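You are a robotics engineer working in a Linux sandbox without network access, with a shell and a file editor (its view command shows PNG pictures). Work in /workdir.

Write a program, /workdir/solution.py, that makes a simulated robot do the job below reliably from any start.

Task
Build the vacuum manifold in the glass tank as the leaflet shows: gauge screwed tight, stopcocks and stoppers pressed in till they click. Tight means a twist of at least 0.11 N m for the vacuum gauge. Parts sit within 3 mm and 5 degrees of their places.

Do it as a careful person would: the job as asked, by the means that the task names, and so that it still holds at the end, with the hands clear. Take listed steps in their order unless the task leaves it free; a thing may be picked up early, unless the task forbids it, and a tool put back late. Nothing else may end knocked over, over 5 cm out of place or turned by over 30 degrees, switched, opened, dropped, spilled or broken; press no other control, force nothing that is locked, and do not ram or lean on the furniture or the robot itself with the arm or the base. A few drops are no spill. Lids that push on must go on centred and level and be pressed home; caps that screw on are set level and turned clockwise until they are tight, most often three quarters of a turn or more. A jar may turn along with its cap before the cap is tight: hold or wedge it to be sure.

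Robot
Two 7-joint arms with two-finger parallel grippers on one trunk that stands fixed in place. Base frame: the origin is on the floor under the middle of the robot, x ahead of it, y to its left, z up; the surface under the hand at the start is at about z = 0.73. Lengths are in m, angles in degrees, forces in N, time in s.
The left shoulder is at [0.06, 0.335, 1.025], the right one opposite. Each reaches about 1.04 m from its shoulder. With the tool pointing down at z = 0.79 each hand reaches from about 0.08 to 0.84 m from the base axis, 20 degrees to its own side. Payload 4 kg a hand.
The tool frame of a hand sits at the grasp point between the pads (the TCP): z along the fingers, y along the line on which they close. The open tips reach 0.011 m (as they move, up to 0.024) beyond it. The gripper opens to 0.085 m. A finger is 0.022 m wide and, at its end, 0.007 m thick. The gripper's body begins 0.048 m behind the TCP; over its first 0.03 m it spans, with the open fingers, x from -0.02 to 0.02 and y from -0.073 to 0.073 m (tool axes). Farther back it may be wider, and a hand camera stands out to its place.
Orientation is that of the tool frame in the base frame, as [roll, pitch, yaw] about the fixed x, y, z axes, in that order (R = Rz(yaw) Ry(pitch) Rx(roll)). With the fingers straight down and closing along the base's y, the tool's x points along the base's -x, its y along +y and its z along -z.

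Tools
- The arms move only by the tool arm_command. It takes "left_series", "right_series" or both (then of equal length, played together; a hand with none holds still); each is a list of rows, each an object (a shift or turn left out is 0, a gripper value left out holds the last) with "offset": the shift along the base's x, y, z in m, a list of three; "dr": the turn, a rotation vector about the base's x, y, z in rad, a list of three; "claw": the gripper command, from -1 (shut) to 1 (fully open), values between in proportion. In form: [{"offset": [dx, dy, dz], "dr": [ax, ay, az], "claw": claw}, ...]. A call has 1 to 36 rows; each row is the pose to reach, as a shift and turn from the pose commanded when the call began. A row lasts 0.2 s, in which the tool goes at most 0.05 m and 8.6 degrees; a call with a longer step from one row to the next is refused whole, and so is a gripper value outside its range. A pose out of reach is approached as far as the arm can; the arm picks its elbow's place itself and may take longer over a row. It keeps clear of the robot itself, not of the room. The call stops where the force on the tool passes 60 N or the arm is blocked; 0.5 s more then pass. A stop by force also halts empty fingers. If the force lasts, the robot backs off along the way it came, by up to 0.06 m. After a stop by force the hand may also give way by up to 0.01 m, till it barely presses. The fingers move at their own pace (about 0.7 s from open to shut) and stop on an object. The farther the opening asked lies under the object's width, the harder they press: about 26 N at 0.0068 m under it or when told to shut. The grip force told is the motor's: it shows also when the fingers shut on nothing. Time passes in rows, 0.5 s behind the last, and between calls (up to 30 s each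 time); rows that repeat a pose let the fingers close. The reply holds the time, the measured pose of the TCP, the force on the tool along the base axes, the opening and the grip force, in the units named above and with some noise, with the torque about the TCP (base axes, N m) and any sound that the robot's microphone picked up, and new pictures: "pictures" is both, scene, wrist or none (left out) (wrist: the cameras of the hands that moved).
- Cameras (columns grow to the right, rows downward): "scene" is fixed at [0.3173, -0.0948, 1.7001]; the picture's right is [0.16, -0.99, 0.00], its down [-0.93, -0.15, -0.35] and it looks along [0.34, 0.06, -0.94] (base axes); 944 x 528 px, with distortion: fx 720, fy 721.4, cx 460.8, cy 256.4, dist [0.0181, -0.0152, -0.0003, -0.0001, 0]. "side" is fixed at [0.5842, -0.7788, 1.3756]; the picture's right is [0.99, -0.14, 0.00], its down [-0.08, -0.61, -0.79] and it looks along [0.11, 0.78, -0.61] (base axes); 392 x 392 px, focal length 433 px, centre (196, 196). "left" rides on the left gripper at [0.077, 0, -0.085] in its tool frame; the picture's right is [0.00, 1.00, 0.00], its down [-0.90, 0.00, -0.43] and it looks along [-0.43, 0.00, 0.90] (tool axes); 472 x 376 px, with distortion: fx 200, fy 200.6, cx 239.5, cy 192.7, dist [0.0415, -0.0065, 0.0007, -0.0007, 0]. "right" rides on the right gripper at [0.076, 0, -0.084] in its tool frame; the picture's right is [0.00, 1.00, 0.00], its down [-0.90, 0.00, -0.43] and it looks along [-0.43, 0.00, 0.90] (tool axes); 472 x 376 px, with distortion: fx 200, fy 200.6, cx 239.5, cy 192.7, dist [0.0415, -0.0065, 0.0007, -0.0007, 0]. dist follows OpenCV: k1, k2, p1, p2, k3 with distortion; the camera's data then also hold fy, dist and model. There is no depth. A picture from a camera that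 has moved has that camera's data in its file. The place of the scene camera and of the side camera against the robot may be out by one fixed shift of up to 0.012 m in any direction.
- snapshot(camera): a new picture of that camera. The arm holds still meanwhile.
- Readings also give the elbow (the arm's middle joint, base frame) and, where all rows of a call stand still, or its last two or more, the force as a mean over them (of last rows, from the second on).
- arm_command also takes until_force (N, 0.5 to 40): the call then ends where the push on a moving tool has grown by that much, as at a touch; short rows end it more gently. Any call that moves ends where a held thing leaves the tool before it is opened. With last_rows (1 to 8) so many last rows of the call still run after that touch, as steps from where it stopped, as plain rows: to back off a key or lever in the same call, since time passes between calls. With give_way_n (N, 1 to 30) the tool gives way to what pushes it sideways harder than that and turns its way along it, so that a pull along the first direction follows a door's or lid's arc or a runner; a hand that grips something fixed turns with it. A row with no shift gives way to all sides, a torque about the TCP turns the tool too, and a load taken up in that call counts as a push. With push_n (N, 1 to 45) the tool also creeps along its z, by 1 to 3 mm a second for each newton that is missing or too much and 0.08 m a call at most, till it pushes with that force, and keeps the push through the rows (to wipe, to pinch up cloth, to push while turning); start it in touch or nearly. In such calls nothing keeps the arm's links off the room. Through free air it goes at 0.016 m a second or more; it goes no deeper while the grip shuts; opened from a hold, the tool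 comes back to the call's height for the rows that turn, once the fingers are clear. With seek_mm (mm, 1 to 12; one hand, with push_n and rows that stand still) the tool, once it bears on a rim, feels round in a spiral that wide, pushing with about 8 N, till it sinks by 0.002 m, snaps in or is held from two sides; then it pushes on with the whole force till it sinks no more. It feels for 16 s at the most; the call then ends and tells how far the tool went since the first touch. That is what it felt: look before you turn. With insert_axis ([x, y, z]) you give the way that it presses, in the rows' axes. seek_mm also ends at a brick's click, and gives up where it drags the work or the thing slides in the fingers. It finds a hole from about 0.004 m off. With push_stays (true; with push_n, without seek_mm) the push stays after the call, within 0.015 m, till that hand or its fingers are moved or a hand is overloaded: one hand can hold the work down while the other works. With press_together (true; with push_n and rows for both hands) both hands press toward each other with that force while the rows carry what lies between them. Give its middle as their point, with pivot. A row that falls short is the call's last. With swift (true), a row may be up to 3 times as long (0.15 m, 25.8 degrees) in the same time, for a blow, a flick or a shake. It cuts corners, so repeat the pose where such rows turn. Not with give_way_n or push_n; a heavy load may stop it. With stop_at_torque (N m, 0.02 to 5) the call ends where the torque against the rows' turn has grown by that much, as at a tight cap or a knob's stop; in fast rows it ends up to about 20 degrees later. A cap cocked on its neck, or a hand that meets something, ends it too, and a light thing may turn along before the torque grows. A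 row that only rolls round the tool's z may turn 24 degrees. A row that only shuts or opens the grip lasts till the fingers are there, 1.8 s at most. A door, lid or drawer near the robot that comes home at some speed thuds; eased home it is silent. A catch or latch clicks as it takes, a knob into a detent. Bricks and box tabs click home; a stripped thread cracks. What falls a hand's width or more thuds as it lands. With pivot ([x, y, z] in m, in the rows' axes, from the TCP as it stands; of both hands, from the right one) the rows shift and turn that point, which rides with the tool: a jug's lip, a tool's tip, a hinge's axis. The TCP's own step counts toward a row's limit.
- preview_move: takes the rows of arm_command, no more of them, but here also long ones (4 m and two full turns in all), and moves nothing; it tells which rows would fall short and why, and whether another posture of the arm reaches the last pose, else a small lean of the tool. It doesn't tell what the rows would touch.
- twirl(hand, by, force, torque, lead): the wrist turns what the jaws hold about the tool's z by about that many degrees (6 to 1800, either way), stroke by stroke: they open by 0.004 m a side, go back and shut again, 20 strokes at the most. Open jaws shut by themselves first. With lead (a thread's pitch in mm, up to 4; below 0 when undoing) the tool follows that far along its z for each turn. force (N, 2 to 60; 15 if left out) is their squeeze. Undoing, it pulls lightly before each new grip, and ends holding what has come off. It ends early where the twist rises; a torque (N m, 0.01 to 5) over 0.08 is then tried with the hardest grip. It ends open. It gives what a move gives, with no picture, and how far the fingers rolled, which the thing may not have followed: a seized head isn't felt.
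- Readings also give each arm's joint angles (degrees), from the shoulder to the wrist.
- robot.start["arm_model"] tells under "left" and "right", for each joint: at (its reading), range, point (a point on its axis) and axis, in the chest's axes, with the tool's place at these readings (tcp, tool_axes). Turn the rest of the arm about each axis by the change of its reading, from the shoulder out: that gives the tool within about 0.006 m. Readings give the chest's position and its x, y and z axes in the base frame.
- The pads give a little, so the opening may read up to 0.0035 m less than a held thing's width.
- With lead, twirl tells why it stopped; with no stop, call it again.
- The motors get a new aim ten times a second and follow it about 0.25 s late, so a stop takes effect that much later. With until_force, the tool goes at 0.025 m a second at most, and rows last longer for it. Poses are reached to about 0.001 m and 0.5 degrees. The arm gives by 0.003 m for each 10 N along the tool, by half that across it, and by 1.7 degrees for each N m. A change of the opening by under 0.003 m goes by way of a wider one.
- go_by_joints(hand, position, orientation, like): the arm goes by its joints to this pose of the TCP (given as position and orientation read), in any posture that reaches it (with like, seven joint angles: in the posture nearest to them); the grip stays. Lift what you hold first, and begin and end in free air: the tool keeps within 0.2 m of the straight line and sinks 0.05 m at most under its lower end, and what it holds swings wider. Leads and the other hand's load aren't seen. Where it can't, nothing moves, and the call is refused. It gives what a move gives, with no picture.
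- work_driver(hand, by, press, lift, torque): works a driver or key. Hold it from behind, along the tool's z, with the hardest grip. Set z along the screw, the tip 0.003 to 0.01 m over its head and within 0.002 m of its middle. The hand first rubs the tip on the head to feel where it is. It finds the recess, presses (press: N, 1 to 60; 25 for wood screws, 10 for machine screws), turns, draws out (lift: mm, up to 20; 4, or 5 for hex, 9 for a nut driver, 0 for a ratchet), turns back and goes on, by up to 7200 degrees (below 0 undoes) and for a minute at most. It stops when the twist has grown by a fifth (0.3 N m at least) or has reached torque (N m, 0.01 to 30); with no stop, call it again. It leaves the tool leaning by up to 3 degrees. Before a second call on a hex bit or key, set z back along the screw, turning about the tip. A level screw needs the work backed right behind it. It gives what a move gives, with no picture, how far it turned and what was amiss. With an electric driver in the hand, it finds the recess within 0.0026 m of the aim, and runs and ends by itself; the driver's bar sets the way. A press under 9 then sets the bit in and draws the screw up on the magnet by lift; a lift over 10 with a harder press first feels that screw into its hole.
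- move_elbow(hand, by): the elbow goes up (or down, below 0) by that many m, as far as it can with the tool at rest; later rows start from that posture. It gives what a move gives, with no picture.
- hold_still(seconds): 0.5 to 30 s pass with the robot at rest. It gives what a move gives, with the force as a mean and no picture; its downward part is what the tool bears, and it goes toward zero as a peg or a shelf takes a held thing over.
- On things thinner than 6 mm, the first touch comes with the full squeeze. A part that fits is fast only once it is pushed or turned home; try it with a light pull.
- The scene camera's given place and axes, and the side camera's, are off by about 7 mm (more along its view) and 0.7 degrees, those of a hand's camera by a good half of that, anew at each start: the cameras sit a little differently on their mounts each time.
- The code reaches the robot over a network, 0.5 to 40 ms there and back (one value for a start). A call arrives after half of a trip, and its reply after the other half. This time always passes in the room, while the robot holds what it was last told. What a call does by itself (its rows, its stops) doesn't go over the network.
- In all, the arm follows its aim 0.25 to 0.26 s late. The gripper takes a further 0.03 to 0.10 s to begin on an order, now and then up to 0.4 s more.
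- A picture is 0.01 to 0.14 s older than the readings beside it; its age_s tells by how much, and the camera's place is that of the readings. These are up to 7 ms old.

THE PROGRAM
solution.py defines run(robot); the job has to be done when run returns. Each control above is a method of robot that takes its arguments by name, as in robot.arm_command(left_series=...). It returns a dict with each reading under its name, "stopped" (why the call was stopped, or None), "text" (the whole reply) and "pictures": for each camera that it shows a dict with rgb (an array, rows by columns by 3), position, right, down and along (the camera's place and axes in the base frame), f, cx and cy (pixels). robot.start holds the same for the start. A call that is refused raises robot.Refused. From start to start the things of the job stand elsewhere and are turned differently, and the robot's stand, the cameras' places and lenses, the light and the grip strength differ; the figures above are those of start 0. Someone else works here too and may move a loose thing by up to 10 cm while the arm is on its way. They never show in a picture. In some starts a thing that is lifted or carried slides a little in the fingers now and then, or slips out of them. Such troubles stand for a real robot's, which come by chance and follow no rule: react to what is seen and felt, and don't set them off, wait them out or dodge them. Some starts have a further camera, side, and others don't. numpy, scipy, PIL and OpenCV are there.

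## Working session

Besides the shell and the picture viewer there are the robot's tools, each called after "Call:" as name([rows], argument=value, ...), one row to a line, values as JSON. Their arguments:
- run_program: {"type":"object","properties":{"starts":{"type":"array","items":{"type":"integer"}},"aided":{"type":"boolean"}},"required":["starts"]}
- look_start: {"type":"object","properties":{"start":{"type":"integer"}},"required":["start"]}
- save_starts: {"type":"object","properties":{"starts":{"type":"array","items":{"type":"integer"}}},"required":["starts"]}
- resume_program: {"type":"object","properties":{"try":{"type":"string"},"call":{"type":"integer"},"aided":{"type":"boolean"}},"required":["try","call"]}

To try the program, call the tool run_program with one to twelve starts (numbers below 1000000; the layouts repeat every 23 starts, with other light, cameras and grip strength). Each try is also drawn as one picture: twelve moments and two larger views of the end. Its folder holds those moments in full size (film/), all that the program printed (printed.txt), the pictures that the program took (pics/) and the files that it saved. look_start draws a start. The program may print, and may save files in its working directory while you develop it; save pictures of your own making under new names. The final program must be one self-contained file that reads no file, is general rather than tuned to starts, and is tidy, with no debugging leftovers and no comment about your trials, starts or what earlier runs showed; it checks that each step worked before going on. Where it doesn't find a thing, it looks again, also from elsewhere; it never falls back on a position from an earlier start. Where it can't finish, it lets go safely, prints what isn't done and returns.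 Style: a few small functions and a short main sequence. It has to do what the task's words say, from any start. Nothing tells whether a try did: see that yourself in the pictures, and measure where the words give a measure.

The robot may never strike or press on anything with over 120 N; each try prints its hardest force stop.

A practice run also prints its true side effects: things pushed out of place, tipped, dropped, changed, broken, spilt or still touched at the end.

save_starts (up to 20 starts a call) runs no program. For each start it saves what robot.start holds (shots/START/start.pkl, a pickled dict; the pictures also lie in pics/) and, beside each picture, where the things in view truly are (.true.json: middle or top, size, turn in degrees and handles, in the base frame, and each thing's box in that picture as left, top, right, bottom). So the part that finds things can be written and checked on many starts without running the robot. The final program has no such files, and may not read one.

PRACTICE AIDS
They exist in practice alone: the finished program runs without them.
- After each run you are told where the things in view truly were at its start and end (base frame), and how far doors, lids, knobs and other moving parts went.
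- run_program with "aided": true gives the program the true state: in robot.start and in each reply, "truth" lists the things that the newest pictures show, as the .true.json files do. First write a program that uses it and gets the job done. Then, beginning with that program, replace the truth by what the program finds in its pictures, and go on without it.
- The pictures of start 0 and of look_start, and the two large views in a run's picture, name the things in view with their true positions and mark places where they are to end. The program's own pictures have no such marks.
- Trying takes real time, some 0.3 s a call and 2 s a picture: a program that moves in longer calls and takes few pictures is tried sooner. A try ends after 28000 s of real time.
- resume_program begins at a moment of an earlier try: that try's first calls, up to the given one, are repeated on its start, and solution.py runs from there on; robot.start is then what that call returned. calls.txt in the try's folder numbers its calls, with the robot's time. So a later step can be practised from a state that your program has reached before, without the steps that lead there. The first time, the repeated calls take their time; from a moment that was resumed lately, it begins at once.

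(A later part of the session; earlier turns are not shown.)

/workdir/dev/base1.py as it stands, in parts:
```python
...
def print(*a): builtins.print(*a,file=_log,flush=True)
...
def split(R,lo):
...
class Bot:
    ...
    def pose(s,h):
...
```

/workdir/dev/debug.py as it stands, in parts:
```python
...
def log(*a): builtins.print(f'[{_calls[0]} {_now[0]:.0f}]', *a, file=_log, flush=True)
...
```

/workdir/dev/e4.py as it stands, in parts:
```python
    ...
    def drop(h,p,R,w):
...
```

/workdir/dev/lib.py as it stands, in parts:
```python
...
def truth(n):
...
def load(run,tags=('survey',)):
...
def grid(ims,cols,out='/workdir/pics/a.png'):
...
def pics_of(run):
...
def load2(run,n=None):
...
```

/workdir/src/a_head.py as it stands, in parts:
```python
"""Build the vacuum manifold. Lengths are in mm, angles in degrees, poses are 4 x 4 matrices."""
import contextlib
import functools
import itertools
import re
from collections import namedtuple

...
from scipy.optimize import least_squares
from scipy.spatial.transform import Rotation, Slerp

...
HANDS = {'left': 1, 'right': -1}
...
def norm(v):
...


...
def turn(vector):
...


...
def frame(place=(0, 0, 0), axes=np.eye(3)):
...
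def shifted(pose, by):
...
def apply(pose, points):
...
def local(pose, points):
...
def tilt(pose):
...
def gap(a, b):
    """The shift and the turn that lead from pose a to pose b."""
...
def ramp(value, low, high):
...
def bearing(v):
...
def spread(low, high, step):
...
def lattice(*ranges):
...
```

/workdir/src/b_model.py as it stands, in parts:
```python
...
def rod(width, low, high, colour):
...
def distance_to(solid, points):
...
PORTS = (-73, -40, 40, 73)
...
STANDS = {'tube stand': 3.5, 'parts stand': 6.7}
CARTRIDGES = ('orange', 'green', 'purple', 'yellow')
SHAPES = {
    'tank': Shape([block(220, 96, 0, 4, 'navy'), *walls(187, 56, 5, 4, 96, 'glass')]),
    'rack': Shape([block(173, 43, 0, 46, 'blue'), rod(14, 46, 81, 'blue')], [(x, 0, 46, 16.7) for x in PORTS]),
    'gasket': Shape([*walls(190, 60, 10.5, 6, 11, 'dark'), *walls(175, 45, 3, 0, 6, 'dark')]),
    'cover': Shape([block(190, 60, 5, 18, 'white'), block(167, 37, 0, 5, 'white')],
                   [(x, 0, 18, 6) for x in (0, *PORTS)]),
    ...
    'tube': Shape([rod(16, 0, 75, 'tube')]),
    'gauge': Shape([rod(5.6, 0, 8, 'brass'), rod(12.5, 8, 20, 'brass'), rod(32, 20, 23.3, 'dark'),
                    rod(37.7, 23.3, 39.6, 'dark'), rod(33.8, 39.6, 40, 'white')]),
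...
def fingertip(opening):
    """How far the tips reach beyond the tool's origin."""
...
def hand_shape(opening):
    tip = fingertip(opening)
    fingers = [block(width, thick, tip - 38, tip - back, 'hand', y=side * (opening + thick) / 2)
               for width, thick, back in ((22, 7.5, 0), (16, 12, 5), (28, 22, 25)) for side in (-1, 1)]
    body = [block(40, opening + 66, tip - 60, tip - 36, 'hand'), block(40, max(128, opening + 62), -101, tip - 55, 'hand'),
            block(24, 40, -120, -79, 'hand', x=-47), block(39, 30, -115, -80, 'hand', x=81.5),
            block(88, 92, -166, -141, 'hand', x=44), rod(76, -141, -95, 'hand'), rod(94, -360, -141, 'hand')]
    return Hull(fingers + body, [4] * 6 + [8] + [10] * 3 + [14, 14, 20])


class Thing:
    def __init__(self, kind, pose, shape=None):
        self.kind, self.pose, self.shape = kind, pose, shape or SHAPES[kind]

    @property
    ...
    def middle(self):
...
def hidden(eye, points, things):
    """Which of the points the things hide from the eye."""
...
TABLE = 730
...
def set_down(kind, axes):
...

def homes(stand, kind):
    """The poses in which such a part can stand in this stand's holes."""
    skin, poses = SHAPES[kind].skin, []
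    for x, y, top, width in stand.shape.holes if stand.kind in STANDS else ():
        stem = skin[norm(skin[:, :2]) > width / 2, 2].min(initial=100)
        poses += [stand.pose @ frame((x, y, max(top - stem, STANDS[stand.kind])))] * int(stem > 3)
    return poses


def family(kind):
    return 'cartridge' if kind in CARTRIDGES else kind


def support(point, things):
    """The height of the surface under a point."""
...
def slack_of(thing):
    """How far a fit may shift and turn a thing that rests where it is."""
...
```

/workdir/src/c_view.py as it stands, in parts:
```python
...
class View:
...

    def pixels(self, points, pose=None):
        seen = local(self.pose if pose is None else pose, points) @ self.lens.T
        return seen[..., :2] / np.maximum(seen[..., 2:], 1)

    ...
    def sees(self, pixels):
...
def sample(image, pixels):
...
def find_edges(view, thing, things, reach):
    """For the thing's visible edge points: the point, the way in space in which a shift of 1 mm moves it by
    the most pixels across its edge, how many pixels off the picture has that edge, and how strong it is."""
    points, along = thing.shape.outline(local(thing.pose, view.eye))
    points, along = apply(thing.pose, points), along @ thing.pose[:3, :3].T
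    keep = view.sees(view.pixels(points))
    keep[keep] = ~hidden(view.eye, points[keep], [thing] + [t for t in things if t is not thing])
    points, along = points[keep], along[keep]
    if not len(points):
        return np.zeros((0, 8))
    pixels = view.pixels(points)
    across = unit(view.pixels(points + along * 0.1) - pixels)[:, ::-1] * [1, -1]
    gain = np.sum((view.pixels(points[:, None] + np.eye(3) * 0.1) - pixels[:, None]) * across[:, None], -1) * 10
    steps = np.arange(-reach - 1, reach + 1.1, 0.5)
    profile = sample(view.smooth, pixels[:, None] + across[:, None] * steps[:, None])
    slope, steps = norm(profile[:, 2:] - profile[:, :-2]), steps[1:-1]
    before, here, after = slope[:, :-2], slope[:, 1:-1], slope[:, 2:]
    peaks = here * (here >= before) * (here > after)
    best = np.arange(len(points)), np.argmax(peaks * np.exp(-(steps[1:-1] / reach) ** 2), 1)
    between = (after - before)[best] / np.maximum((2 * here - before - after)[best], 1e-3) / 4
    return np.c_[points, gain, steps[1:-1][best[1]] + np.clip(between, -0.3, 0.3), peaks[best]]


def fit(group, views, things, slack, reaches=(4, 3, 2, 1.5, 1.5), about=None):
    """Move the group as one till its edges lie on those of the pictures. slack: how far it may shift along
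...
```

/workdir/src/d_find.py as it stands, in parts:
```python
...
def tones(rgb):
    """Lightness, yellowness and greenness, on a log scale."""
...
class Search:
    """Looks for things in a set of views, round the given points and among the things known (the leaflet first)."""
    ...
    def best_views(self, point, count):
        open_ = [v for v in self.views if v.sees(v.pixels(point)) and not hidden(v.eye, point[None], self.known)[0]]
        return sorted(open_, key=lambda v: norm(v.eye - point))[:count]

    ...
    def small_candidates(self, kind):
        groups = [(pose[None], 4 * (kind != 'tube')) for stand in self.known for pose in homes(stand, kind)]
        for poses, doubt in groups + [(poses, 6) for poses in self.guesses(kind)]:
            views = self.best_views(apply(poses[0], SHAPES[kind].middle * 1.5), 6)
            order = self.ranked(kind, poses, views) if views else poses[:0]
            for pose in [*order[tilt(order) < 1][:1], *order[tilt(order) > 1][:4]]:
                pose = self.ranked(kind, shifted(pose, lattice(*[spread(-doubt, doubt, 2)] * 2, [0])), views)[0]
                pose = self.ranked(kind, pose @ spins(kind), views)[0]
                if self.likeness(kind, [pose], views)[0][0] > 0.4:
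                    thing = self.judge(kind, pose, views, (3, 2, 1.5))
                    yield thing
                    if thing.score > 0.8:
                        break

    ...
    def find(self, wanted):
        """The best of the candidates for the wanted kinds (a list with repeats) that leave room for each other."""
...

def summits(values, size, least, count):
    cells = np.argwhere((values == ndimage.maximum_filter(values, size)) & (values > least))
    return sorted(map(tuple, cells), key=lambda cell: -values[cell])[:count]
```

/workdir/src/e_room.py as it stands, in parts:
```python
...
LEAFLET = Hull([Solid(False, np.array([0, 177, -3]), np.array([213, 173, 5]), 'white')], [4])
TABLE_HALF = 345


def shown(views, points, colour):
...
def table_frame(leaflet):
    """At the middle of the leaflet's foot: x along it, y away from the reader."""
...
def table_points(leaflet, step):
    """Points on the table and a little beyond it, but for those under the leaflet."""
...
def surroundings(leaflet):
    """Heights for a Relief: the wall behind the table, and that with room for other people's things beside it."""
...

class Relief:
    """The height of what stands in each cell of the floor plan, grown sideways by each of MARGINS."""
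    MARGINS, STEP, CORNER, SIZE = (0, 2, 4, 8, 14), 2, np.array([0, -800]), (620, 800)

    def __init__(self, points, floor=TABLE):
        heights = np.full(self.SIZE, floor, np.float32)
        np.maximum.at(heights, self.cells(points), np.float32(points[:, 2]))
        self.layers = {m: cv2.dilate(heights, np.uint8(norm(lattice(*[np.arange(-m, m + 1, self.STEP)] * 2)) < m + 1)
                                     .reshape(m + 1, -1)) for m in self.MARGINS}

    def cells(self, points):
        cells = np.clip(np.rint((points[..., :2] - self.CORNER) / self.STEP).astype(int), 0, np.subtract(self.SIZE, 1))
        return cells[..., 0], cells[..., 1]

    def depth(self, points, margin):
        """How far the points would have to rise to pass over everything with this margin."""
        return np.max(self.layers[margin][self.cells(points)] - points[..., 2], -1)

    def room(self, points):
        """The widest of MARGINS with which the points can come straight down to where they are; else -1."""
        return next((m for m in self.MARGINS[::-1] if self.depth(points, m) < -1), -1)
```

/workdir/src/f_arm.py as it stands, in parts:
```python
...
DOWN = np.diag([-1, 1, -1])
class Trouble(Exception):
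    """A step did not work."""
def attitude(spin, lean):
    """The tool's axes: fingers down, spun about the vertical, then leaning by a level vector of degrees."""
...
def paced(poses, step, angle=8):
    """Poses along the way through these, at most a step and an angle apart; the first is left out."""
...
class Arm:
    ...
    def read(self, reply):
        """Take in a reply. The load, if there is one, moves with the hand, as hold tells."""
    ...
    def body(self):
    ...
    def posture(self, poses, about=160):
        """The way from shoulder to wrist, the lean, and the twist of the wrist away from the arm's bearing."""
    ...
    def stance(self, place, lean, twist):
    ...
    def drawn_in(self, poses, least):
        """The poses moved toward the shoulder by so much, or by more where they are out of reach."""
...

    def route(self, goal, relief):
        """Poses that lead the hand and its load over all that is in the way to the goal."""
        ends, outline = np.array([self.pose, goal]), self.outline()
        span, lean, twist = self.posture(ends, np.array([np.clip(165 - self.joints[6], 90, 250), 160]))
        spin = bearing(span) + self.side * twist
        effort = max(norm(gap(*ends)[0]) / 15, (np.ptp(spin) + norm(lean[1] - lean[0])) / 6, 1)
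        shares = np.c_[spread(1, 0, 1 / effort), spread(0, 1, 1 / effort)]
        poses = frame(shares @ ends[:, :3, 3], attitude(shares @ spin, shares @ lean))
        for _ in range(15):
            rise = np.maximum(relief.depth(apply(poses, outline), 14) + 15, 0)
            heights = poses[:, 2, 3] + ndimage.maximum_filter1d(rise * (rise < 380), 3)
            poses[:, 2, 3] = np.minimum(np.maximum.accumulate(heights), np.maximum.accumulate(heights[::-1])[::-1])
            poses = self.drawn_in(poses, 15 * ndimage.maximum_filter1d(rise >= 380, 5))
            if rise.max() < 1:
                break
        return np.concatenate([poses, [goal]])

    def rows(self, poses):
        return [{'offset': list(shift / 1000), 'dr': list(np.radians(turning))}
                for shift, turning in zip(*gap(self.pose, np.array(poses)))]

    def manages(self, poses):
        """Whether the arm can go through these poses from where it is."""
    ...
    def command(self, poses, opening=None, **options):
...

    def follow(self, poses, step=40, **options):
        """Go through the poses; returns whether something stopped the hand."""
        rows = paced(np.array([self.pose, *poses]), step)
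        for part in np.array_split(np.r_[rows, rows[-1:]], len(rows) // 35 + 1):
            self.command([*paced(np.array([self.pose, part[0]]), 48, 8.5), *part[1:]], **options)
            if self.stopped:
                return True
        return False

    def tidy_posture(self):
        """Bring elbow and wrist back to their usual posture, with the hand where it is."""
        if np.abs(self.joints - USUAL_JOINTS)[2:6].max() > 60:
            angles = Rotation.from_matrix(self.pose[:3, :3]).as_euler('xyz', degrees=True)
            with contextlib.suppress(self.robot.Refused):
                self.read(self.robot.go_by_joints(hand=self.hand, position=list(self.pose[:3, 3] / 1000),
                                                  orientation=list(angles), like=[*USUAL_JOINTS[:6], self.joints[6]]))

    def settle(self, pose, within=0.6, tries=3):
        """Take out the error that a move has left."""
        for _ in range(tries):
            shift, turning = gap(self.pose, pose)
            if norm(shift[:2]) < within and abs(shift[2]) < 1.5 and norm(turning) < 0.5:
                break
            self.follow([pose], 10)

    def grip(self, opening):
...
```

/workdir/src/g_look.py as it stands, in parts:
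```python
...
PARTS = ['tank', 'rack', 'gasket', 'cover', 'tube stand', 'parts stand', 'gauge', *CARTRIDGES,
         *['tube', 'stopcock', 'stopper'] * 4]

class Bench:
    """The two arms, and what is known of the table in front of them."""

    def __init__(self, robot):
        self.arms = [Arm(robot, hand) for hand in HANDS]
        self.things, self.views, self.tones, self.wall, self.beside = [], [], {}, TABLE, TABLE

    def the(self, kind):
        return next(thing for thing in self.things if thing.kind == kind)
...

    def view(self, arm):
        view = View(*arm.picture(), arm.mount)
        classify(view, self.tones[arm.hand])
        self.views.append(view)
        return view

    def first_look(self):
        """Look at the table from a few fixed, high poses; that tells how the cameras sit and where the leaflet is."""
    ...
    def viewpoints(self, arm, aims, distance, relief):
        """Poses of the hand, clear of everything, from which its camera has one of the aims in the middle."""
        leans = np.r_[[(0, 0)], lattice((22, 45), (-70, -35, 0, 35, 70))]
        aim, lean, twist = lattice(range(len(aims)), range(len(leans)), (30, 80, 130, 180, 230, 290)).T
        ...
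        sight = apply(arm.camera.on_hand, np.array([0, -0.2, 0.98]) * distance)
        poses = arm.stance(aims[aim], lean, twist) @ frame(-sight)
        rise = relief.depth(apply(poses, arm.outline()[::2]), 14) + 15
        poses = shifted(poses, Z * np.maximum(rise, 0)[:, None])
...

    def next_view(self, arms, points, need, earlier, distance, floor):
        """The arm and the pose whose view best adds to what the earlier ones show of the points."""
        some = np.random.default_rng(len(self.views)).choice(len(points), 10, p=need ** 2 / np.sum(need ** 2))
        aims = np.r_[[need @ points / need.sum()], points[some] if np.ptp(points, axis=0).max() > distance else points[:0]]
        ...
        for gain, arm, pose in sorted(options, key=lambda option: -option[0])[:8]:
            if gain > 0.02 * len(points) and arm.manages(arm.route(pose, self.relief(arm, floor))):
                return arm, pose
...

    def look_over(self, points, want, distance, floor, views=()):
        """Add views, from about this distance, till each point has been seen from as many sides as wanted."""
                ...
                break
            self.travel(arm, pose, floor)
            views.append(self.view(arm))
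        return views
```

```bash
cd /workdir/dev; cat > t26.py <<'EOF'
from lib import *
def label_side(tank, views, things):
    def spread_of(side):
        strip = apply(tank.pose, lattice(spread(-38, 38, 1), side * spread(35, 43, 1), [4.2]))
        values, weights = [], []
        for view in views:
            seen = view.sees(view.pixels(strip)) & ~hidden(view.eye, strip, things)
            if seen.mean() > 0.7:
                plain = apply(tank.pose, lattice([-80, -70, -60, 60, 70, 80], side * spread(36, 42, 2), [4.2]))
                values.append(np.mean(tones(sample(view.smooth, view.pixels(strip[seen])))[:, 0]) - np.median(tones(sample(view.smooth, view.pixels(plain)))[:, 0]))
        return np.round(np.percentile(values,[25,50,75]),2),len(values)
    return spread_of(-1), spread_of(1)
ims=[]
for run in sys.argv[1:]:
    run=os.path.basename(run); n=int(run.split('start')[1]); V,L=load2(run,22); T=[Thing(k,q) for k,q in pickle.load(open(f'scenes/{n%23}.pkl','rb'))[1:]]
    t=[t for t in T if t.kind=='tank'][0]; tt=[x for x in truth(n) if x['name']=='manifold tank'][0]
    flip=abs((bearing(t.pose[:3,0])-tt['yaw']+180)%360-180)>90
    r=label_side(t,V,T+[L]); print(n%23,np.int_(t.pose[:2,3]),'front',r[int(flip)],'back',r[1-int(flip)],'reach',[int(norm(t.pose[:2,3]-[60,s*335])) for s in (1,-1)])
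EOF
(python3 t26.py ../runs/020* > /tmp/a.txt & python3 t26.py ../runs/021* > /tmp/b.txt; wait); cat /tmp/a.txt /tmp/b.txt | sed 's/array//g'
```

```text
0 [642 -24] front (([0.36, 0.39, 0.42]), 15) back (([-0.01, -0.  ,  0.01]), 13) reach [684, 660]
1 [685 150] front (([0.42, 0.44, 0.48]), 9) back (([0.01, 0.02, 0.02]), 8) reach [652, 791]
2 [654  44] front (([0.41, 0.45, 0.47]), 13) back (([-0.01,  0.  ,  0.01]), 14) reach [661, 704]
3 [660  68] front (([0.38, 0.45, 0.49]), 15) back (([0.  , 0.01, 0.03]), 12) reach [657, 723]
4 [702  84] front (([0.42, 0.45, 0.48]), 12) back (([0.  , 0.  , 0.01]), 11) reach [690, 767]
5 [704  27] front (([0.36, 0.39, 0.4 ]), 13) back (([-0.  ,  0.  ,  0.01]), 14) reach [714, 739]
6 [655  27] front (([0.39, 0.41, 0.43]), 13) back (([-0.02, -0.01,  0.  ]), 14) reach [669, 696]
7 [694  36] front (([0.11, 0.16, 0.18]), 16) back (([-0.01,  0.  ,  0.01]), 16) reach [700, 735]
8 [646  44] front (([0.41, 0.43, 0.46]), 12) back (([0.  , 0.01, 0.01]), 13) reach [653, 698]
9 [661  27] front (([0.13, 0.19, 0.22]), 15) back (([-0.01, -0.  ,  0.  ]), 14) reach [675, 702]
20 [656 -12] front (([0.29, 0.38, 0.41]), 14) back (([0.01, 0.02, 0.03]), 14) reach [690, 677]
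21 [651 116] front (([0.39, 0.44, 0.48]), 12) back (([-0.01,  0.01,  0.05]), 13) reach [630, 744]
10 [619  89] front (([0.16, 0.17, 0.2 ]), 12) back (([-0.01, -0.  ,  0.02]), 12) reach [610, 702]
11 [654  26] front (([0.39, 0.42, 0.44]), 13) back (([-0.03, -0.  ,  0.01]), 14) reach [669, 695]
12 [632  34] front (([0.17, 0.19, 0.2 ]), 15) back (([-0.01, -0.  ,  0.02]), 14) reach [646, 681]
13 [630   7] front (([0.36, 0.42, 0.45]), 15) back (([-0.01,  0.  ,  0.02]), 14) reach [657, 665]
14 [654 -22] front (([0.36, 0.38, 0.43]), 12) back (([-0.  ,  0.  ,  0.01]), 13) reach [693, 671]
15 [661  73] front (([0.4 , 0.43, 0.47]), 12) back (([-0.01, -0.  ,  0.  ]), 13) reach [655, 726]
16 [659  61] front (([0.37, 0.4 , 0.44]), 14) back (([-0.01,  0.  ,  0.01]), 13) reach [659, 719]
17 [656  39] front (([0.4 , 0.42, 0.46]), 12) back (([-0.01,  0.  ,  0.01]), 12) reach [665, 704]
18 [666  11] front (([0.39, 0.43, 0.45]), 13) back (([-0.01, -0.  ,  0.01]), 13) reach [687, 699]
19 [653  27] front (([0.4 , 0.42, 0.43]), 15) back (([-0.01,  0.  ,  0.03]), 16) reach [668, 696]
22 [652 -37] front (([0.29, 0.38, 0.41]), 12) back (([0.  , 0.01, 0.02]), 12) reach [699, 662]
```

```bash
cd /workdir && python3 - <<'EOF'
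p='src/b_model.py'; s=open(p).read()
s=s.replace("rod(12.5, 8, 20, 'brass')","rod(13.2, 8, 20, 'brass')")
old=s[s.index("def homes("):s.index("def family(")]
new='''def homes(stand, kind, play=10):
    """The poses, in the stand's frame, in which such a part can stand in its holes with at most this play."""
    skin, poses = SHAPES[kind].skin, []
    for x, y, top, width in stand.shape.holes if stand.kind in STANDS else ():
        out = norm(skin[:, :2]) * 2
        stem = skin[out > width, 2].min(initial=top)
        if stem > 3 and width - out[skin[:, 2] < stem].max() < play:
            poses.append(frame((x, y, max(top - stem, STANDS[stand.kind]))))
    return poses


'''
s=s.replace(old,new)
open(p,'w').write(s)
p='src/d_find.py'; s=open(p).read()
s=s.replace("groups = [(pose[None], 4 * (kind != 'tube'))","groups = [(stand.pose @ pose[None], 4 * (kind != 'tube'))")
open(p,'w').write(s)

p='src/e_room.py'; s=open(p).read()
old=s[s.index("class Relief:"):]
new='''class Relief:
    """The height of what stands in each cell of the floor plan, grown sideways by each of MARGINS."""
    MARGINS, CROWDING = (0, 2, 4, 8, 14), np.array([NEVER, 6, 2.5, 1, 0.3, 0])
    STEP, CORNER, SIZE = 2, np.array([0, -800]), (620, 800)

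    def __init__(self, things, floor=TABLE):
        heights, points = np.full(self.SIZE, floor, np.float32), np.concatenate([thing.skin for thing in things])
        np.maximum.at(heights.reshape(-1), self.cells(points), np.float32(points[:, 2]))
        discs = [np.uint8(norm(lattice(*[spread(-m, m, self.STEP)] * 2)) < m + 1).reshape(m + 1, -1) for m in self.MARGINS]
        self.layers = np.array([cv2.dilate(heights, disc).reshape(-1) for disc in discs])

    def cells(self, points):
        row, column = (np.clip(np.int32((points[..., i] - self.CORNER[i]) / self.STEP + 0.5), 0, self.SIZE[i] - 1)
                       for i in (0, 1))
        return row * self.SIZE[1] + column

    def depth(self, points, margin=14):
        """How far the points would have to rise to pass over everything with this margin."""
        return np.max(self.layers[self.MARGINS.index(margin)][self.cells(points)] - points[..., 2], -1)

    def crowding(self, points):
        """What speaks against lowering the points to where they are: the more, the closer they pass to things."""
        cells, heights = self.cells(points), np.float32(points[..., 2])
        return self.CROWDING[sum(np.max(layer[cells] - heights, -1) < -1.5 for layer in self.layers)]
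'''
s=s.replace(old,new).replace("TABLE_HALF = 345\n","TABLE_HALF = 345\nNEVER = 1000\n")
open(p,'w').write(s)
EOF
cat > src/h_plan.py <<'EOF'


# ---------------------------------------------------------------- choosing a grasp

Grip = namedtuple('Grip', 'width low high alike')
GRIPS = {'rack': Grip(14, 46, 81, 180), 'gasket': Grip(60, 6, 11, 180), 'cover': Grip(60, 5, 18, 180),
         'tube': Grip(16, 40, 75, 15), 'gauge': Grip(37.7, 23, 40, 15), 'stopcock': Grip(14.5, 9, 33, 360),
         'stopper': Grip(17.8, 7, 19, 15), **dict.fromkeys(CARTRIDGES, Grip(19.4, 61.5, 70, 15))}
LEANS = np.array([0, 8, 16, 25, 35, 45, 55, 70, 90, 110, 125, 135])
SPARE, NARROW = np.array([22, 11, 5]), np.array([0, 0.6, 1.6])
Move = namedtuple('Move', 'cost arm grasp opening seat spin release')


class Seat:
    """A place for a part, fixed to a base. The part sinks into it by depth, the last of which it may drop."""

    def __init__(self, kind, base, offset, depth=0, drop=0):
        self.kind, self.base, self.offset, self.depth, self.drop, self.thing = kind, base, offset, depth, drop, None

    @property
    def goal(self):
        return self.base.pose @ self.offset if self.base else self.offset

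    @property
    def pose(self):
        return self.thing.pose if self.thing else self.goal


@functools.cache
def grasps(kind):
    """Poses of the tool in the part's frame, by turn about its axis and by style, and what speaks against each."""
    width, low, high, _ = GRIPS[kind]
    long = width > 50
    styles = lattice(np.unique([LEANS, -LEANS]), (2, 4, 7, 11), (-50, -25, 0, 25, 50) if long else (-5, 0, 5))
    lean, depth, aside = styles[np.abs(styles[:, 0]) < 30 if long else (styles[:, 2] == 0) | (np.abs(styles[:, 0]) > 30)].T
    tools = (frame(np.outer(aside * long, X) + Z * max(high - 6, (low + high) / 2), turn(np.outer(lean, Y)) @ DOWN)
             @ frame(np.outer(aside * (not long), X) + np.outer(depth - fingertip(width), Z)))
    line = local(tools, np.outer(spread(low, high, 0.5), Z)) + (X * long * aside[:, None])[:, None] @ tools[:, :3, :3]
    touch = np.sum((np.abs(line[..., 0]) < 11) & (line[..., 2] < fingertip(width)), 1) / 2
    costs = 2.5 * ramp(touch, min(high - low, 12), 4) + NEVER * (touch < 4) + (11 - depth) / 8 + np.abs(aside) / 12
    tools = frame(axes=turn(np.outer(range(0, 360, 180 if long else 15), Z)))[:, None] @ tools
    skin = local(tools, SHAPES[kind].skin[SHAPES[kind].skin[:, 2] > low - 12][::3])
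    clash = [distance_to(solid, skin).min(-1) < 0.7 for solid in hand_shape(round(width + 3)).solids[:7]]
    return tools, costs + NEVER * np.any(clash, 0)


class Planner:
    """Weighs the ways to take a part to a seat, also by way of places where it is set down and gripped anew."""

    def __init__(self, bench, thing, later=()):
        self.bench, self.thing, self.kind = bench, thing, thing.kind
        self.others = [other for other in bench.things if other is not thing]
        self.now, self.then = Relief(self.others, bench.wall), Relief([*self.others, *later], bench.wall)
        self.beside = Relief(self.others[:1], bench.beside)
        self.tools, self.own = grasps(self.kind)

    def crowding(self, tools, relief):
        """For each of SPARE, what speaks against these poses of the hand, opened by so much more."""
        skins = [apply(np.float32(tools), np.float32(hand_shape(round(GRIPS[self.kind].width + spare)).skin))
                 for spare in (0, *SPARE)]
        shut, *opened = map(relief.crowding, skins)
        return np.maximum(shut, opened).T + NARROW + 3 * (self.beside.depth(skins[0]) > 14)[:, None] * (
            self.beside.depth(skins[0]) > 0)[:, None]

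    def table(self, pose, relief, lift=0):
        """By arm, turn and style: what speaks against that grasp on the part in this pose."""
        tools = pose @ self.tools
        lean = 180 - tilt(tools)
        strain = np.array([np.maximum(arm.strain(tools), arm.strain(shifted(tools, Z * (lift + 25))))
                           for arm in self.bench.arms])
        costs, open_ = np.full(lean.shape, float(NEVER)), (self.own.min(0) < NEVER) & (lean < 58) & (strain.min(0) < 1)
        costs[open_] = self.crowding(tools[open_], relief).min(1) if open_.any() else NEVER
        return costs + lean / 12 + strain + NEVER * (strain >= 1)

    def arrivals(self, seat, relief, alike):
        """The tables for a seat, with the part turned about its axis by each multiple of an angle."""
        table = self.table(shifted(seat.goal, Z * seat.drop), relief, seat.depth - seat.drop)
        return [(np.roll(table, -angle * table.shape[1] // 360, 1), seat, angle) for angle in range(0, 360, alike)]

    def free_spots(self, count):
        """The places on the table, near the robot, that are farthest from everything."""
        leaflet = self.others[0]
        spots = apply(table_frame(leaflet), lattice(spread(-290, 290, 8), spread(-335, -40, 8), [0]))
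        points = np.concatenate([thing.skin[::3] for thing in self.bench.things])
        room = KDTree(points[:, :2]).query(spots[:, :2])[0]
        for _ in range(count):
            best = np.argmax(np.minimum(room, 80) - norm(spots - [520, 0, TABLE]) / 20)
            if room[best] > self.thing.shape.radius + 6:
                yield spots[best]
            room = np.minimum(room, norm(spots - spots[best]) / 2)

    def upright_rests(self):
        for stand in self.others:
            for pose in homes(stand, self.kind, 1.5):
                seat = Seat(self.kind, stand, pose, stand.shape.height - pose[2, 3])
                if not any(t.shape.small and norm((t.middle - seat.goal[:3, 3])[:2]) < 32 for t in self.others):
                    yield seat, 1
        for spot in self.free_spots(3):
            yield Seat(self.kind, None, frame(spot)), 0 if self.kind == 'stopper' else 6

    def lying_rests(self):
        for spot, angle in itertools.product(self.free_spots(2), range(0, 360, 45)):
            pose = set_down(self.kind, turn(Z * angle) @ turn(X * 90) @ turn(Z * 180))
            yield Seat(self.kind, None, shifted(pose, spot - apply(pose, self.thing.shape.middle) * [1, 1, 0])), 0

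    def moves(self, seat, detours, direct=True):
        """The first moves of the ways to the seat with up to so many rests, the best first."""
        options = self.arrivals(seat, self.then, GRIPS[self.kind].alike)
        final = len(options)
        for rests in (self.upright_rests, self.lying_rests)[:detours]:
            onward = self.own + np.min([table for table, *_ in options], 0)
            for rest, extra in rests():
                for table, _, angle in self.arrivals(rest, self.then, 15):
                    if tilt(rest.goal) < 1 or GRIPS[self.kind].alike == 15 or not 110 < angle < 250:
                        options.append((table + np.min(table + onward) + 3 + extra, rest, angle))
        options = options[0 if direct else final:]
        onward = np.array([table for table, *_ in options] or [self.own[None] + NEVER])
        totals = self.own + self.table(self.thing.pose, self.now, self.sunk()) + onward.min(0)
        while totals.min() < NEVER:
            best = arm, *grasp = np.unravel_index(np.argmin(totals), totals.shape)
            _, seat, angle = options[np.argmin(onward[(slice(None), *best)])]
            tool, spin = self.tools[tuple(grasp)], frame(axes=turn(Z * angle))
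            ends = [(self.thing.pose @ tool, self.now), (shifted(seat.goal, Z * seat.drop) @ spin @ tool, self.then)]
            opening, release = (GRIPS[self.kind].width + SPARE[np.argmin(self.crowding(pose[None], relief))]
                                for pose, relief in ends)
            yield Move(totals[best], self.bench.arms[arm], tool, opening, seat, spin, release)
            totals[arm][norm(self.tools[..., :3, 2] - tool[:3, 2]) + norm(self.tools[..., :3, 1] - tool[:3, 1]) < 0.3] = NEVER

    def sunk(self):
        """How far the part has to rise to be clear of the hole that it may stand in."""
        return max(support(self.thing.middle + Z * 100, self.others) - self.thing.skin[:, 2].min(), 0)
EOF
sed -i 's/^from scipy.spatial.transform import/from scipy.spatial import KDTree\nfrom scipy.spatial.transform import/' src/a_head.py
cat > dev/p1.py <<'EOF'
from lib import *
class R:
    start=pickle.load(open('/workdir/shots/6/start.pkl','rb'))
def bench_of(n):
    b=Bench(R); sc=pickle.load(open(f'scenes/{n}.pkl','rb')); b.things=[Thing('leaflet',sc[0][1],LEAFLET)]+[Thing(k,p) for k,p in sc[1:]]
    b.wall,b.beside=surroundings(b.things[0]); t=b.the('tank'); y=[x for x in truth(n) if x['name']=='manifold tank'][0]['yaw']
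    if abs((bearing(t.pose[:3,0])-y+180)%360-180)>90: t.pose=t.pose@frame(axes=turn(Z*180))
    return b
def seats_of(tank):
    rack=Seat('rack',tank,frame(Z*4),92); gasket=Seat('gasket',tank,frame(Z*90),6); cover=Seat('cover',gasket,frame(Z*6),5)
    cocks=[Seat('stopcock',cover,frame((x,0,9)),9) for x in PORTS]; carts=[Seat(k,c,frame(Z*23),10) for k,c in zip(CARTRIDGES,cocks)]
    return [rack,*[Seat('tube',rack,frame((x,0,4)),42,12) for x in PORTS],gasket,cover,Seat('gauge',cover,frame(Z*10),8),*cocks,*carts,*[Seat('stopper',c,frame(Z*63),7) for c in carts]]
def show(m,t):
    if m is None: return f'{t.kind[:3]+t.kind[-2:]}:NONE{np.int_(t.middle[:2])}/{tilt(t.pose):.0f}'
    return f"{t.kind[:3]+t.kind[-2:]}:{m.arm.hand[0]}{m.cost:.0f}/{180-tilt(m.grasp):.0f}"
if __name__=='__main__':
  for n in map(int,sys.argv[1:]):
    b=bench_of(n); t0=time.time(); out=[]; used=[]
    for seat in seats_of(b.the('tank')):
        ts=[t for t in b.things if t.kind==seat.kind and t not in used]
        if not ts: out.append('missing'); b.things.append(Thing(seat.kind,seat.goal)); used.append(b.things[-1]); continue
        t=ts[0]; m=next(Planner(b,t).moves(seat,0),None); out.append(show(m,t)); t.pose=seat.goal; seat.thing=t; used.append(t)
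    print(n,f'{time.time()-t0:.0f}s',*out,flush=True)
EOF
cd dev; export OMP_NUM_THREADS=1; python3 p1.py 6 1
```

```text
6 13s racck:l2/0 tubbe:NONE[654 311]/0 tubbe:l2/0 tubbe:l2/0 tubbe:NONE[653 275]/0 gaset:l7/0 cover:r3/0 gauge:r2/8 stock:l2/0 stock:l3/0 stock:r4/8 stock:r2/0 orage:l2/8 green:l1/0 purle:l3/8 yelow:r4/16 stoer:r12/16 stoer:l4/8 stoer:r4/8 stoer:r3/0
1 8s racck:l2/0 tubbe:NONE[729 336]/0 tubbe:l2/0 tubbe:l2/0 tubbe:NONE[732 299]/0 gaset:l7/0 cover:l2/0 gauge:r6/25 stock:l1/0 stock:l2/0 stock:l14/16 stock:l9/35 orage:l0/0 green:l1/0 purle:l1/0 yelow:l2/8 stoer:l11/16 stoer:l14/25 stoer:l2/0 stoer:l5/8
```

```bash
cd /workdir/dev; cat > t27.py <<'EOF'
from lib import *
P,_=pics_of('021_start19'); V,L=load2('021_start19',22)
# rectify the finger's near face (tool x = 11) to a metric picture
ims=[]
for i in (7,14):
    v=V[i]; tool=P[i][2]; ys=np.arange(30,75,0.08); zs=np.arange(-40,20,0.08)
    pts=lattice([11],ys,zs).reshape(len(ys),len(zs),3).transpose(1,0,2)
    im=sample(v.rgb,v.pixels(apply(tool,pts.reshape(-1,3))).reshape(len(zs),len(ys),2))[...,::-1]
    im=np.ascontiguousarray((255*(im/255.)**0.55).astype(np.uint8))
    for s in hand_shape(85).solids[:7]:
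        a=s.middle-s.half; b=s.middle+s.half
        if b[1]>0: cv2.rectangle(im,(int((a[1]-30)/0.08),int((a[2]+40)/0.08)),(int((b[1]-30)/0.08),int((b[2]+40)/0.08)),(0,0,255),1)
    ims.append(im)
grid(ims,2)
EOF
python3 t27.py
```

```text
(no output)
```

View /workdir/pics/a.png

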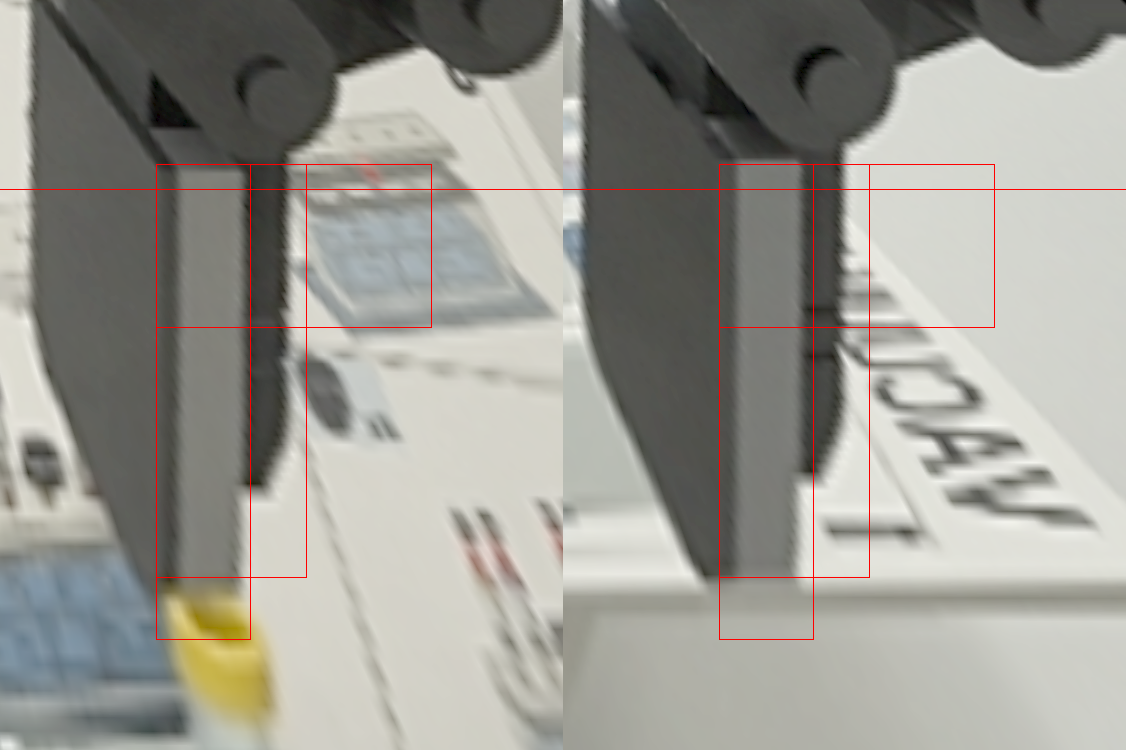

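```bash
cd /workdir && python3 - <<'EOF'
p='src/b_model.py'; s=open(p).read()
s=s.replace("((22, 7.5, 0), (16, 12, 5), (28, 22, 25))","((22, 7.5, 0), (16, 13, 7), (28, 22, 30))")
s=s.replace("""        self.kind, self.pose, self.shape = kind, pose, shape or SHAPES[kind]
""","""        self.kind, self.pose, self.shape, self.score = kind, pose, shape or SHAPES[kind], 1
""")
open(p,'w').write(s)

p='src/c_view.py'; s=open(p).read()
s=s.replace("""    def pixels(self, points, pose=None):""","""    def in_hand(self):
        \"\"\"The same view in the frame of the tool.\"\"\"
        view = copy.copy(self)
        view.pose, view.eye = self.on_hand, self.on_hand[:3, 3]
        return view

    def shows(self, points, things):
        return self.sees(self.pixels(points)) & ~hidden(self.eye, points, things)

    def pixels(self, points, pose=None):""")
s=s.replace("""    keep = view.sees(view.pixels(points))
    keep[keep] = ~hidden(view.eye, points[keep], [thing] + [t for t in things if t is not thing])
""","""    keep = view.shows(points, [thing] + [t for t in things if t is not thing])
""")
open(p,'w').write(s)

p='src/d_find.py'; s=open(p).read()
s=s.replace("""        open_ = [v for v in self.views if v.sees(v.pixels(point)) and not hidden(v.eye, point[None], self.known)[0]]
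        return sorted(open_, key=lambda v: norm(v.eye - point))[:count]""","""        return sorted((v for v in self.views if v.shows(point[None], self.known)[0]), key=lambda v: norm(v.eye - point))[:count]""")
s=s.replace("""def summits(""","""def face_front(tank, views):
    \"\"\"Turn the tank's frame so that -y points to the side with the white lettering.\"\"\"
    def lettering(side):
        strips = [apply(tank.pose, lattice(spread(-half, half, 2), side * spread(35, 43, 1), [4])) for half in (38, 100)]
        middle, whole = (np.array([tones(sample(v.smooth, v.pixels(strip)))[:, 0] for v in views]) for strip in strips)
        return np.median(middle.mean(1) - np.median(whole, 1))

    views = [view for view in views if view.sees(view.pixels(tank.skin)).mean() > 0.8] or views
    if lettering(1) > lettering(-1):
        tank.pose = tank.pose @ frame(axes=turn(Z * 180))


def summits(""")
open(p,'w').write(s)

p='src/f_arm.py'; s=open(p).read()
old=s[s.index("    def route("):s.index("    def rows(")]
new='''    def shaft(self, pose, start, end):
        """Poses straight above this one from one height to another, drawn in where they are out of reach."""
        return self.drawn_in(shifted(pose, np.outer(spread(start, end, 15), Z)), 0)

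    def route(self, goal, relief, start=None):
        """Poses that lead the hand and its load up, over all that is in the way, and down to the goal."""
        ends, outline = np.array([self.pose if start is None else start, goal]), self.outline()
        about = np.clip(165 - self.joints[6], 90, 250) if start is None else 160
        span, lean, twist = self.posture(ends, np.array([about, 160]))
        spin = bearing(span) + self.side * twist
        effort = max(norm(gap(*ends)[0]) / 15, (np.ptp(spin) + norm(lean[1] - lean[0])) / 6, 1)
        shares = np.c_[spread(1, 0, 1 / effort), spread(0, 1, 1 / effort)]
        poses = frame(shares @ ends[:, :3, 3], attitude(shares @ spin, shares @ lean))
        for _ in range(15):
            rise = np.maximum(relief.depth(apply(poses, outline)) + 15, 0)
            heights = poses[:, 2, 3] + ndimage.maximum_filter1d(rise * (rise < 380), 3)
            poses[:, 2, 3] = np.minimum(np.maximum.accumulate(heights), np.maximum.accumulate(heights[::-1])[::-1])
            poses = self.drawn_in(poses, 15 * ndimage.maximum_filter1d(rise >= 380, 5))
            if rise.max() < 1:
                break
        up, down = poses[[0, -1], 2, 3] - ends[:, 2, 3]
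        return np.concatenate([self.shaft(ends[0], 0, up)[1:], poses, self.shaft(goal, down, 0)[:-1], [goal]])

'''
s=s.replace(old,new)
old=s[s.index("    def follow("):s.index("    def tidy_posture(")]
new='''    def follow(self, poses, step=40, opening=None, **options):
        """Go through the poses; returns whether something stopped the hand."""
        rows = paced(np.array([self.pose, *poses]), step)
        for part in np.array_split(np.r_[rows, rows[-1:]], len(rows) // 35 + 1):
            self.command([*paced(np.array([self.pose, part[0]]), 48, 8.5), *part[1:]], opening, **options)
            if self.stopped:
                return True
        return False

    def go(self, poses, step=40, opening=None, **options):
        if self.follow(poses, step, opening, **options):
            raise Trouble(f'the {self.hand} hand was stopped on its way')

    def rise(self, height, step=12):
        self.go(self.shaft(self.pose, 0, height)[1:], step)

'''
s=s.replace(old,new)
s=s.replace("            self.follow([pose], 10)\n","            self.go([pose], 10)\n")
open(p,'w').write(s)
p='src/a_head.py'; s=open(p).read()
s=s.replace("import contextlib\n","import contextlib\nimport copy\n").replace("from collections import namedtuple","from collections import Counter, namedtuple")
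open(p,'w').write(s)

p='src/g_look.py'; s=open(p).read()
old=s[s.index("class Bench:"):s.index("    def view(self, arm):")]
new='''OVERHEAD = TABLE + 85


class Bench:
    """The two arms, and what is known of the table in front of them. built: the tank and what is fitted to it."""

    def __init__(self, robot):
        self.arms = [Arm(robot, hand) for hand in HANDS]
        self.things, self.built, self.views, self.tones, self.wall, self.beside = [], [], [], {}, TABLE, TABLE

    def the(self, kind):
        return next((thing for thing in self.things if thing.kind == kind), None)

    def loose(self):
        return [thing for thing in self.things[1:] if thing not in self.built + [arm.load for arm in self.arms]]

    def missing(self):
        return list((Counter(PARTS) - Counter(thing.kind for thing in self.things)).elements())

    def relief(self, arm, floor=OVERHEAD):
        """What this arm has to pass over, with room for unknown things up to the floor."""
        others = [other.body() for other in self.arms if other is not arm]
        return Relief([thing for thing in self.things + others if thing is not arm.load], np.maximum(self.beside, floor))

    def travel(self, arm, goal, opening=None):
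        """Take the hand to the goal; the other hand makes way."""
        self.park(*[other for other in self.arms if other is not arm])
        arm.go(arm.route(goal, self.relief(arm)), opening=opening)

    def park(self, arm):
        if not arm.parked:
            goal = arm.stance(np.array([330, 460 * arm.side, 1010]), 0 * Z, np.clip(165 - arm.joints[6], 60, 200))
            arm.follow(arm.route(goal, self.relief(arm)))
            if not arm.load:
                arm.tidy_posture()
            arm.parked = True

'''
s=s.replace("\n\nOVERHEAD","\nOVERHEAD") 
s=s.replace("\n\n"+old,new)
s=s.replace("""        self.views.append(view)
        return view""","""        return view""")
s=s.replace("rise = relief.depth(apply(poses, arm.outline()[::2]), 14) + 15","rise = relief.depth(apply(poses, arm.outline()[::2])) + 15")
s=s.replace("np.random.default_rng(len(self.views))","np.random.default_rng(len(earlier))")
s=s.replace("arm.manages(arm.route(pose, self.relief(arm, floor)))","arm.manages(arm.route(pose, self.relief(arm)))")
s=s.replace("            self.travel(arm, pose, floor)\n","            self.travel(arm, pose)\n")
s+='''
    def search(self, points, doubted=(), want=2, distance=180, views=()):
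        """Look over the points afresh and find there the doubted things and whatever else is missing."""
        views = self.look_over(points, want, distance, OVERHEAD + 35 * bool(views), views)
        tank, riders = self.the('tank'), self.built[1:] * (self.the('tank') in doubted)
        self.things = [thing for thing in self.things if thing not in (*doubted, *riders)]
        self.things += Search(views, points, self.things).find(self.missing())
        if self.the('tank') not in (None, tank):
            face_front(self.the('tank'), views)
            self.move_built(self.the('tank'))

    def move_built(self, tank):
        """Take on the tank's new place for all that has been built in it."""
        change = tank.pose @ inv((self.built or [tank])[0].pose)
        for thing in self.built:
            thing.pose = change @ thing.pose
        self.built = self.built or [tank]
        self.things = [thing for thing in self.things if thing not in (tank, *self.built)] + self.built

    def inspect(self, thing):
        """Look at a thing from nearby and settle anew what it is and how it lies."""
        self.search(thing.skin[::len(thing.skin) // 40] + Z, [thing], 1.3 if thing.shape.small else 0.8)

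    def look_for(self, doubted):
        """Find things that are no longer where they were, and any other that is missing."""
        for thing in doubted:
            if thing in self.things:
                around = thing.middle * [1, 1, 0] + lattice(spread(-110, 110, 20), spread(-110, 110, 20), [TABLE + 20])
                self.search(around, [t for t in doubted if norm(t.middle - thing.middle) < 60], 1.7, 220)
        for distance in (260, 190):
            if self.missing():
                self.search(table_points(self.things[0], 30), [t for t in self.loose() if t.score < 0.5], 2, distance)

    def survey(self):
        self.first_look()
        self.search(table_points(self.things[0], 30), (), 3, 300, self.views)
        for thing in self.loose():
            if thing.kind != 'tube' and (thing.score < 0.6 or tilt(thing.pose) > 3):
                self.inspect(thing)
        self.look_for([])

    def check(self, arm, focus):
        """Take a picture, refit the load and the thing in focus to it, and see that the things round it are
        still there. If one has been moved, find it again and raise Trouble."""
        view, doubted = self.view(arm), []
        if arm.load:
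            held = Thing(arm.load.kind, arm.hold)
            held.score = fit([held], [view.in_hand()], [], (2, 1.5, 2, 0.2, 2, 1 + 9 * held.shape.small), (6, 4, 3, 2, 1.5))
            log('   hold', held.kind, round(held.score, 2), *gap(arm.hold, held.pose), 'anchor', apply(held.pose, Z * GRIPS[held.kind].high))
            if held.score > 0.3:
                arm.hold, arm.load.pose = held.pose, arm.pose @ held.pose
        for group in [self.built] + [[thing] for thing in self.loose()]:
            near = [t for t in group if norm(t.middle - focus.middle) < 110 + t.shape.radius]
            fitted = [copy.copy(t) for t in near if self.in_sight(view, t) and (t.kind != 'tube' or t is focus)]
            if fitted:
                others = [t for t in self.things if t not in near] + [t for t in near if not self.in_sight(view, t)]
                score = fit(fitted, [view], others + fitted, slack_of(group[0]), (6, 4, 3, 2, 1.5))
                before = next(t for t in near if self.in_sight(view, t) and (t.kind != 'tube' or t is focus))
                change = fitted[0].pose @ inv(before.pose)
                log('   seen', '*' * (focus in group), [t.kind for t in fitted][:3], round(score, 2), 'was', round(group[0].score, 2), *gap(before.pose, fitted[0].pose))
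                if score < (0.35 if focus in group else 0.2):
                    doubted.append(group[0])
                elif focus in group:
                    for thing in group:
                        thing.pose = change @ thing.pose
        if doubted:
            self.look_for(doubted)
            raise Trouble(f'the {doubted[0].kind} was not where it had been')
        return view

    def in_sight(self, view, thing):
        edges = apply(thing.pose, thing.shape.edges[::3, 0])
        return view.shows(edges, [t for t in self.things if t is not thing]).mean() > 0.4
'''
open(p,'w').write(s)
EOF
grep -n "OVERHEAD = " -B3 -A3 src/g_look.py
```

```text
5-            ((610, 50, 945), (36, 0, 0), 215), ((520, 130, 930), (10, 0, 0), 215), ((560, 100, 940), (20, 15, 0), 290)]
6-PARTS = ['tank', 'rack', 'gasket', 'cover', 'tube stand', 'parts stand', 'gauge', *CARTRIDGES,
7-         *['tube', 'stopcock', 'stopper'] * 4]
8:OVERHEAD = TABLE + 85
9-
10-
11-class Bench:
```

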